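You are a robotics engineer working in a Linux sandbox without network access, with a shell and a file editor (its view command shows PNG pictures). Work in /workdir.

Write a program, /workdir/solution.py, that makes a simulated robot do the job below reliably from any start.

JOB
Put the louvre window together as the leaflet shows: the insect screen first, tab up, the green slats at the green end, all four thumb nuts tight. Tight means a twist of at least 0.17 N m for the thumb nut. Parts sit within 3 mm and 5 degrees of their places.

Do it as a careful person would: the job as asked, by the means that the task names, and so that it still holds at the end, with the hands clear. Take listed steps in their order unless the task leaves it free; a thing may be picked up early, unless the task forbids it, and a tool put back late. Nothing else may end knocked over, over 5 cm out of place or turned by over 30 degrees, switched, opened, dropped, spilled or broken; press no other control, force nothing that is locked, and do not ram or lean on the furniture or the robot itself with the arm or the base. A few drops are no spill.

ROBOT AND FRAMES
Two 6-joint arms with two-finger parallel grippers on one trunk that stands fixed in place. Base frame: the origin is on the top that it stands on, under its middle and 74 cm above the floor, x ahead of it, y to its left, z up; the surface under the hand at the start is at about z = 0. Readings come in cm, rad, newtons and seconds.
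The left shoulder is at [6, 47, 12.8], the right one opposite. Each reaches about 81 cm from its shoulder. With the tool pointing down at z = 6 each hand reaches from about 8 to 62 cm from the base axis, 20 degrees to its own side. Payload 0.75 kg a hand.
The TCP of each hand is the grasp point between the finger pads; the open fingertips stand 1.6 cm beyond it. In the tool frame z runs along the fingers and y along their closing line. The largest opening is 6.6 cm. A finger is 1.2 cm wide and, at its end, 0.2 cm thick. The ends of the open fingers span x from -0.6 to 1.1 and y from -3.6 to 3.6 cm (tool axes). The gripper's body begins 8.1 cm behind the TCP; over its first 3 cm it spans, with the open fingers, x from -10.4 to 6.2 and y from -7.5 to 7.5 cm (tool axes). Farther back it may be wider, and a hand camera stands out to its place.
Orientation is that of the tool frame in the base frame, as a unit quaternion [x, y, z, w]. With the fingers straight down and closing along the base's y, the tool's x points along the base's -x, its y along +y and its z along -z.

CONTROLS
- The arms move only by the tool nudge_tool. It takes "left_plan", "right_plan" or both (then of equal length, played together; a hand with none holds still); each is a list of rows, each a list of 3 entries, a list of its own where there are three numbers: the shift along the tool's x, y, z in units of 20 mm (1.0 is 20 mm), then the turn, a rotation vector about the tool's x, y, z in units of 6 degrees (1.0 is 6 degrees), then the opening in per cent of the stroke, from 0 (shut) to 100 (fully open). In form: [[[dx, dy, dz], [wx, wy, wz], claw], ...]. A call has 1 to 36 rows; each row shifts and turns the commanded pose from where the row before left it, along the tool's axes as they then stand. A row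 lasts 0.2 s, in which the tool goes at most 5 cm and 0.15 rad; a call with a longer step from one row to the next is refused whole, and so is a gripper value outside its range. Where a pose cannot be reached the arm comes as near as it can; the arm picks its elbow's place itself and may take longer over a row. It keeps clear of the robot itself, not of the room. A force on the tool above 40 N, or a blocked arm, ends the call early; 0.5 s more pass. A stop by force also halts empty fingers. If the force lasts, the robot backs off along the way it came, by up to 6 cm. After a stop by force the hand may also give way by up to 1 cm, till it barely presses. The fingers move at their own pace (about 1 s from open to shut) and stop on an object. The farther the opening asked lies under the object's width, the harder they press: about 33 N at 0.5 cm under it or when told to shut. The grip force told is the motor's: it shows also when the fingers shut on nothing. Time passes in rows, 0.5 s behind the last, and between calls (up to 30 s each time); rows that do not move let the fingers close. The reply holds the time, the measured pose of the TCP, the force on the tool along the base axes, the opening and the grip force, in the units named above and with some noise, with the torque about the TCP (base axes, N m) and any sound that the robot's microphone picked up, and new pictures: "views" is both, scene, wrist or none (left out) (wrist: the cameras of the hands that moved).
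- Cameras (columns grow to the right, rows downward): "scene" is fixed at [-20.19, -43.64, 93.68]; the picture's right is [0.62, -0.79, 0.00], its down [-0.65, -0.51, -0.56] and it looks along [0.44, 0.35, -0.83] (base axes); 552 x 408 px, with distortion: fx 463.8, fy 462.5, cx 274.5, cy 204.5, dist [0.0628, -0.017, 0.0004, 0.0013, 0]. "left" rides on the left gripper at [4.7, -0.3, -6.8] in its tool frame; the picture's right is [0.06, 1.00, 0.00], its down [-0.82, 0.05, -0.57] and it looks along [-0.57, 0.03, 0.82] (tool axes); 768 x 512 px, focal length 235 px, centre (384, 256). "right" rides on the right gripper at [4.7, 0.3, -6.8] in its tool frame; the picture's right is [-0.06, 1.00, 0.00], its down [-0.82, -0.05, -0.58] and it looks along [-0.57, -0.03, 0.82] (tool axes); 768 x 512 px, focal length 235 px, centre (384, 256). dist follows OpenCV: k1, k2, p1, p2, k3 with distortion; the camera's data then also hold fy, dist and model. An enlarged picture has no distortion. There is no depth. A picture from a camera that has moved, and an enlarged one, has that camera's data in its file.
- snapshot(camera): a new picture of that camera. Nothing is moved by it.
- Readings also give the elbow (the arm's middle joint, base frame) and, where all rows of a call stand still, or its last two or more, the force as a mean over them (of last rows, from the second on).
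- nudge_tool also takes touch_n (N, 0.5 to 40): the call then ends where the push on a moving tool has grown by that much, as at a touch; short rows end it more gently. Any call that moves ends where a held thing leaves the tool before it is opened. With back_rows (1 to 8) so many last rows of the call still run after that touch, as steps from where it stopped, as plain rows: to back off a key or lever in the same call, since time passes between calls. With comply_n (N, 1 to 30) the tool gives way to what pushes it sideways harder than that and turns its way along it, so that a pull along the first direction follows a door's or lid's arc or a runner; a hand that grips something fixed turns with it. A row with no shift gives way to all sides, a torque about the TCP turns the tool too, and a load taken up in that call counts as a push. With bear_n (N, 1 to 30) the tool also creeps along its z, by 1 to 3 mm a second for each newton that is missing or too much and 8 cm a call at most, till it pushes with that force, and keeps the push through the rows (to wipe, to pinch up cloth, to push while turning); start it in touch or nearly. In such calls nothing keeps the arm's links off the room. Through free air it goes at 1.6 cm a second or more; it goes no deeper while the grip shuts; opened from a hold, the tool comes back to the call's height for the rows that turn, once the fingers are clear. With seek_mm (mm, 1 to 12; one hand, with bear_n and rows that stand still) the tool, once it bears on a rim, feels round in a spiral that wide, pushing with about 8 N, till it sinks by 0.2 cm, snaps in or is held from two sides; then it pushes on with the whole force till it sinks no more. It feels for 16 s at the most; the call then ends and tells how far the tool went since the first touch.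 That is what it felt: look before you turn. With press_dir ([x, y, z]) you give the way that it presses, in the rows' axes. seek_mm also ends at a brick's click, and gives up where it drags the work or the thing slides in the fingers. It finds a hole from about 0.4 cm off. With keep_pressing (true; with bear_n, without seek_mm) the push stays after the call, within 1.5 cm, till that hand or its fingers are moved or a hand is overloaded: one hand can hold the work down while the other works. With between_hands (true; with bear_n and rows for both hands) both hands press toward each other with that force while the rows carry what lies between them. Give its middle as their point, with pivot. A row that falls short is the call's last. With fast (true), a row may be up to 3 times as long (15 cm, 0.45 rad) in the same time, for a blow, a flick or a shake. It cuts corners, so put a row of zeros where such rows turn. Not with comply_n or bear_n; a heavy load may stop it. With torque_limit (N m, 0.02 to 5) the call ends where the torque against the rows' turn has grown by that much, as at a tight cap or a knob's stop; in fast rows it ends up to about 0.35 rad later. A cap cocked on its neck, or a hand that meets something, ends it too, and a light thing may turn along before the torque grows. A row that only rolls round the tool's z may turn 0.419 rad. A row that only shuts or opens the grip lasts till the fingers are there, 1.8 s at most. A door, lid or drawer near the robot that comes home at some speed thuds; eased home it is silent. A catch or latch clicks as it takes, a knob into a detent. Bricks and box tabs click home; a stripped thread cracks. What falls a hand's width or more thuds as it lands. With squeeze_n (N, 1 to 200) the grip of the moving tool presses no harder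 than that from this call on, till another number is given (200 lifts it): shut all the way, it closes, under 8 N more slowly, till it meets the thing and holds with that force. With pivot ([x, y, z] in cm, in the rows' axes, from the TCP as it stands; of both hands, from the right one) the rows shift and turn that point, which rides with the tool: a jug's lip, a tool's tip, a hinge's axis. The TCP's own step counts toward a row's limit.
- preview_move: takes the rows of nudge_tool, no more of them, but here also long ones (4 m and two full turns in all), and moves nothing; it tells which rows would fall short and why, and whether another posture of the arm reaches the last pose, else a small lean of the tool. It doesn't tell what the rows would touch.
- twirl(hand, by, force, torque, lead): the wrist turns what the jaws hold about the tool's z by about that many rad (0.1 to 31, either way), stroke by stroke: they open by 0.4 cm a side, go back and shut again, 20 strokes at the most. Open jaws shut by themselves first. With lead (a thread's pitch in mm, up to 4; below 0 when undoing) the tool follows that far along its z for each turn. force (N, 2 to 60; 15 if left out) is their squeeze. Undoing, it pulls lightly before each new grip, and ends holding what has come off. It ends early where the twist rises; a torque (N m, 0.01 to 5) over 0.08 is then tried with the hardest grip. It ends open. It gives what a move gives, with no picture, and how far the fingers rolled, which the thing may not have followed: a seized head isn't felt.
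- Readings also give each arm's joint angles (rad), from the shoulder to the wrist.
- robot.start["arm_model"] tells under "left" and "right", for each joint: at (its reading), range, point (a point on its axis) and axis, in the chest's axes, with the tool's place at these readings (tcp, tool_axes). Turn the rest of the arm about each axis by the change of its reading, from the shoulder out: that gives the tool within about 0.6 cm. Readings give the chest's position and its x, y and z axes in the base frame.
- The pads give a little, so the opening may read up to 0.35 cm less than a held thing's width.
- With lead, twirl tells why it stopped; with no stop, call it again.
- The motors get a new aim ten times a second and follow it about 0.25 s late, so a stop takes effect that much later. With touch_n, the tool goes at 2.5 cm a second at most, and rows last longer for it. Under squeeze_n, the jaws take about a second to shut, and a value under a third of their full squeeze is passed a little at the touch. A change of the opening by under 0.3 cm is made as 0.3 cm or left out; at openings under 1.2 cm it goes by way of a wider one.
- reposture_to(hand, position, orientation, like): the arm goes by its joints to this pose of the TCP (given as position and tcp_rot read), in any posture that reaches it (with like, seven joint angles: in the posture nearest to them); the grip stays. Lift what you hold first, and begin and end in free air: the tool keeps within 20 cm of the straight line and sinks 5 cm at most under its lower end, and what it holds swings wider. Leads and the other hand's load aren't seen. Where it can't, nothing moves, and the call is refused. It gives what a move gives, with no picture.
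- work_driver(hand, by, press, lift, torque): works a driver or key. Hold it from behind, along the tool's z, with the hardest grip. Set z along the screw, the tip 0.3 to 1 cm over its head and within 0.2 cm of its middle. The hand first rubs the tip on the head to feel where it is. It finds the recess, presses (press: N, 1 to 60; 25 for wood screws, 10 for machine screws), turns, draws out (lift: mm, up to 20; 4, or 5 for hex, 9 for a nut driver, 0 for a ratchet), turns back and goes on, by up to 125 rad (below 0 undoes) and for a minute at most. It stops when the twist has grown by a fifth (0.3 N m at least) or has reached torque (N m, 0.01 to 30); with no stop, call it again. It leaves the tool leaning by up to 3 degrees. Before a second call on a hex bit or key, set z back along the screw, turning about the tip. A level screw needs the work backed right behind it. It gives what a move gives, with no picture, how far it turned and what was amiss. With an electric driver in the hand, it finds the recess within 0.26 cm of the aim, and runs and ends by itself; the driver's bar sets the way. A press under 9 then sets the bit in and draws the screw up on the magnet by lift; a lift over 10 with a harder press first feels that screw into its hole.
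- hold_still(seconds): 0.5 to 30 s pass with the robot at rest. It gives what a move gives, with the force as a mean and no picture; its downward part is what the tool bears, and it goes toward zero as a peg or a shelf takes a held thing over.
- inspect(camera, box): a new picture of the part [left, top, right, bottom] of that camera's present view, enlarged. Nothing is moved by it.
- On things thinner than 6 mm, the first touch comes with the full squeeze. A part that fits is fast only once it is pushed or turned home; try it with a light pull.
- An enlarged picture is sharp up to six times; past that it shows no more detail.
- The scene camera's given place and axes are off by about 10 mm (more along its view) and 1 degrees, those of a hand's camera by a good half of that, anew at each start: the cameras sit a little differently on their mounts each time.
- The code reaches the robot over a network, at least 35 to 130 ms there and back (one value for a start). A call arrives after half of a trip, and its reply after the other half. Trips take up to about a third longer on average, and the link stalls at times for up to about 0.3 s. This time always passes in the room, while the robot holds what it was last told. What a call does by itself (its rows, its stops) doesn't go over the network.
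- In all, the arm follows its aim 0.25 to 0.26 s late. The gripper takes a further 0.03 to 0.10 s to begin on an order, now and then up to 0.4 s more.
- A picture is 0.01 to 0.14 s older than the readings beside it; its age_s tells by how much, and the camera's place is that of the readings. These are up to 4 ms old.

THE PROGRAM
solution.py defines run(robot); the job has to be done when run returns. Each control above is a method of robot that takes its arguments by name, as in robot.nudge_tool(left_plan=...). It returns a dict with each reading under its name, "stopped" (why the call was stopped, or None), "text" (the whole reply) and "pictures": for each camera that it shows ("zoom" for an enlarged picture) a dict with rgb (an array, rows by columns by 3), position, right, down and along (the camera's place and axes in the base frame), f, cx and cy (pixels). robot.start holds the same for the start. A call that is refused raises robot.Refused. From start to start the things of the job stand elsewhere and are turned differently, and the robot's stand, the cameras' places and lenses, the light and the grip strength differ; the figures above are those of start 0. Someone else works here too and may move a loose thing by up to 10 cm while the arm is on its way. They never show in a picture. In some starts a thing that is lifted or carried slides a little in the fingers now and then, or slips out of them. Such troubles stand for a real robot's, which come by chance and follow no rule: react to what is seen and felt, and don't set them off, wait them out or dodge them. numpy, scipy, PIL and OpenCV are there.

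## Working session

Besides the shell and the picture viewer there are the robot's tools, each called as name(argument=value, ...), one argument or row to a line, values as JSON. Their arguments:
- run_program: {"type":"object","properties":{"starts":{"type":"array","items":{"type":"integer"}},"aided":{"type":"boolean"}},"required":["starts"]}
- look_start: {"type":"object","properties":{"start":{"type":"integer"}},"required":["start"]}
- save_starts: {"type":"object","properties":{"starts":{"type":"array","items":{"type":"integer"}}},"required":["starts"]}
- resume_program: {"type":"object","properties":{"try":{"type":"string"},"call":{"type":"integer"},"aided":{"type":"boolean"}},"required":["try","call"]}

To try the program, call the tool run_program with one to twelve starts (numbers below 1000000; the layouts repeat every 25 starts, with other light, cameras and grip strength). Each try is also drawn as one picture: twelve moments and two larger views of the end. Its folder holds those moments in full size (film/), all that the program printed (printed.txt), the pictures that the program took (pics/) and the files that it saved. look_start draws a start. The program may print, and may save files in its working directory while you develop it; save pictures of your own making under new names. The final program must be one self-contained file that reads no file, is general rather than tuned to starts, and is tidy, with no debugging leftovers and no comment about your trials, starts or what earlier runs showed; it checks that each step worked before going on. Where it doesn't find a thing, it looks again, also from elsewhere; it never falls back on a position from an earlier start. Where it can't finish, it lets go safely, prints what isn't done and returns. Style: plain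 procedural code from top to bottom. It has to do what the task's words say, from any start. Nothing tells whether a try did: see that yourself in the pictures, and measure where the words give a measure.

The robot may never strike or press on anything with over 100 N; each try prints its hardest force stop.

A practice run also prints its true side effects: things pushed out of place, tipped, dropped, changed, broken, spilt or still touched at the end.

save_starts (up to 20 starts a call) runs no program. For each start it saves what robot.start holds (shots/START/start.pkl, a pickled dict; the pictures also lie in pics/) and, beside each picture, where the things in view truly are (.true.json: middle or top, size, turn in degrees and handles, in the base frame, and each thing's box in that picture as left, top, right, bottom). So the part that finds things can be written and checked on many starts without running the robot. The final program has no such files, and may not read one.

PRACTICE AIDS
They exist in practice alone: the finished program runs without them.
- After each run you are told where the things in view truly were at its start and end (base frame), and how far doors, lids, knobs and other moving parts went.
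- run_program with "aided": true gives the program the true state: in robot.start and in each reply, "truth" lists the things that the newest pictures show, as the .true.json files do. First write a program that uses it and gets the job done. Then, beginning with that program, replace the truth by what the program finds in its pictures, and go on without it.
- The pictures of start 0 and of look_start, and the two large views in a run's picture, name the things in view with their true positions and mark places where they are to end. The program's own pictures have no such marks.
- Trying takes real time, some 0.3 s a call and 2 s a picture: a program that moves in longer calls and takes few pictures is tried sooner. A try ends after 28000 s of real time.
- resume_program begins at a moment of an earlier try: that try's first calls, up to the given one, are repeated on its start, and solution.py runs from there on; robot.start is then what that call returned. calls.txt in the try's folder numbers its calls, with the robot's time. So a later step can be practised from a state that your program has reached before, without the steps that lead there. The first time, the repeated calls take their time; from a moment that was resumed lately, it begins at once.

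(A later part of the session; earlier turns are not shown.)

View /workdir/v/a.jpg

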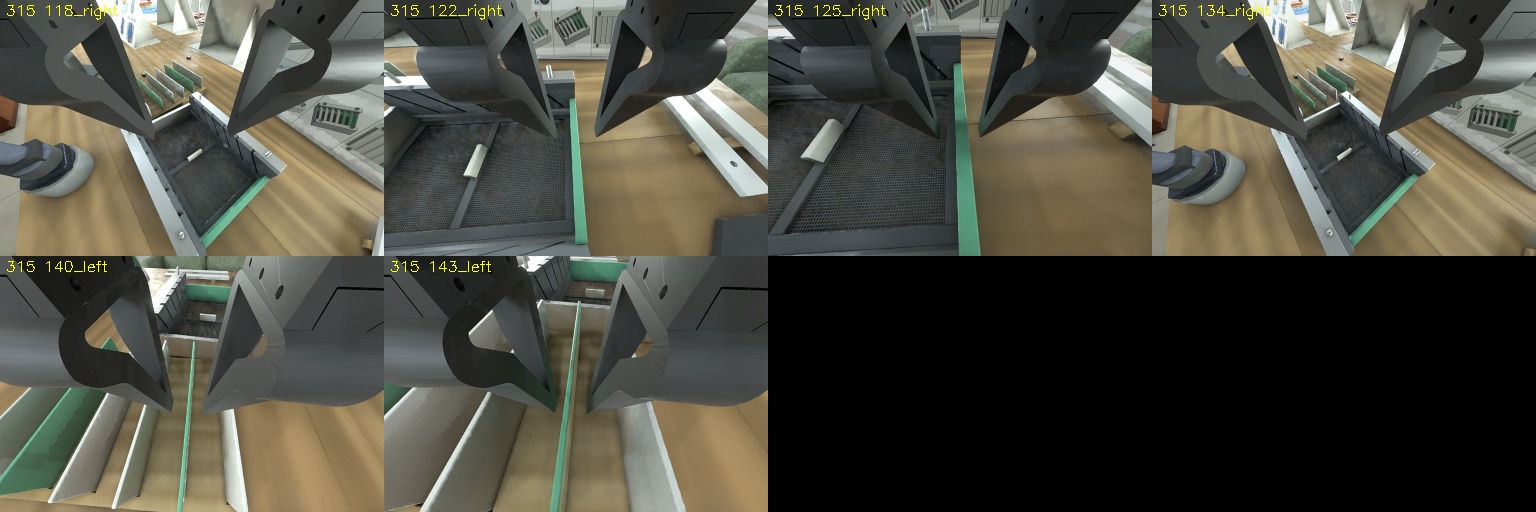

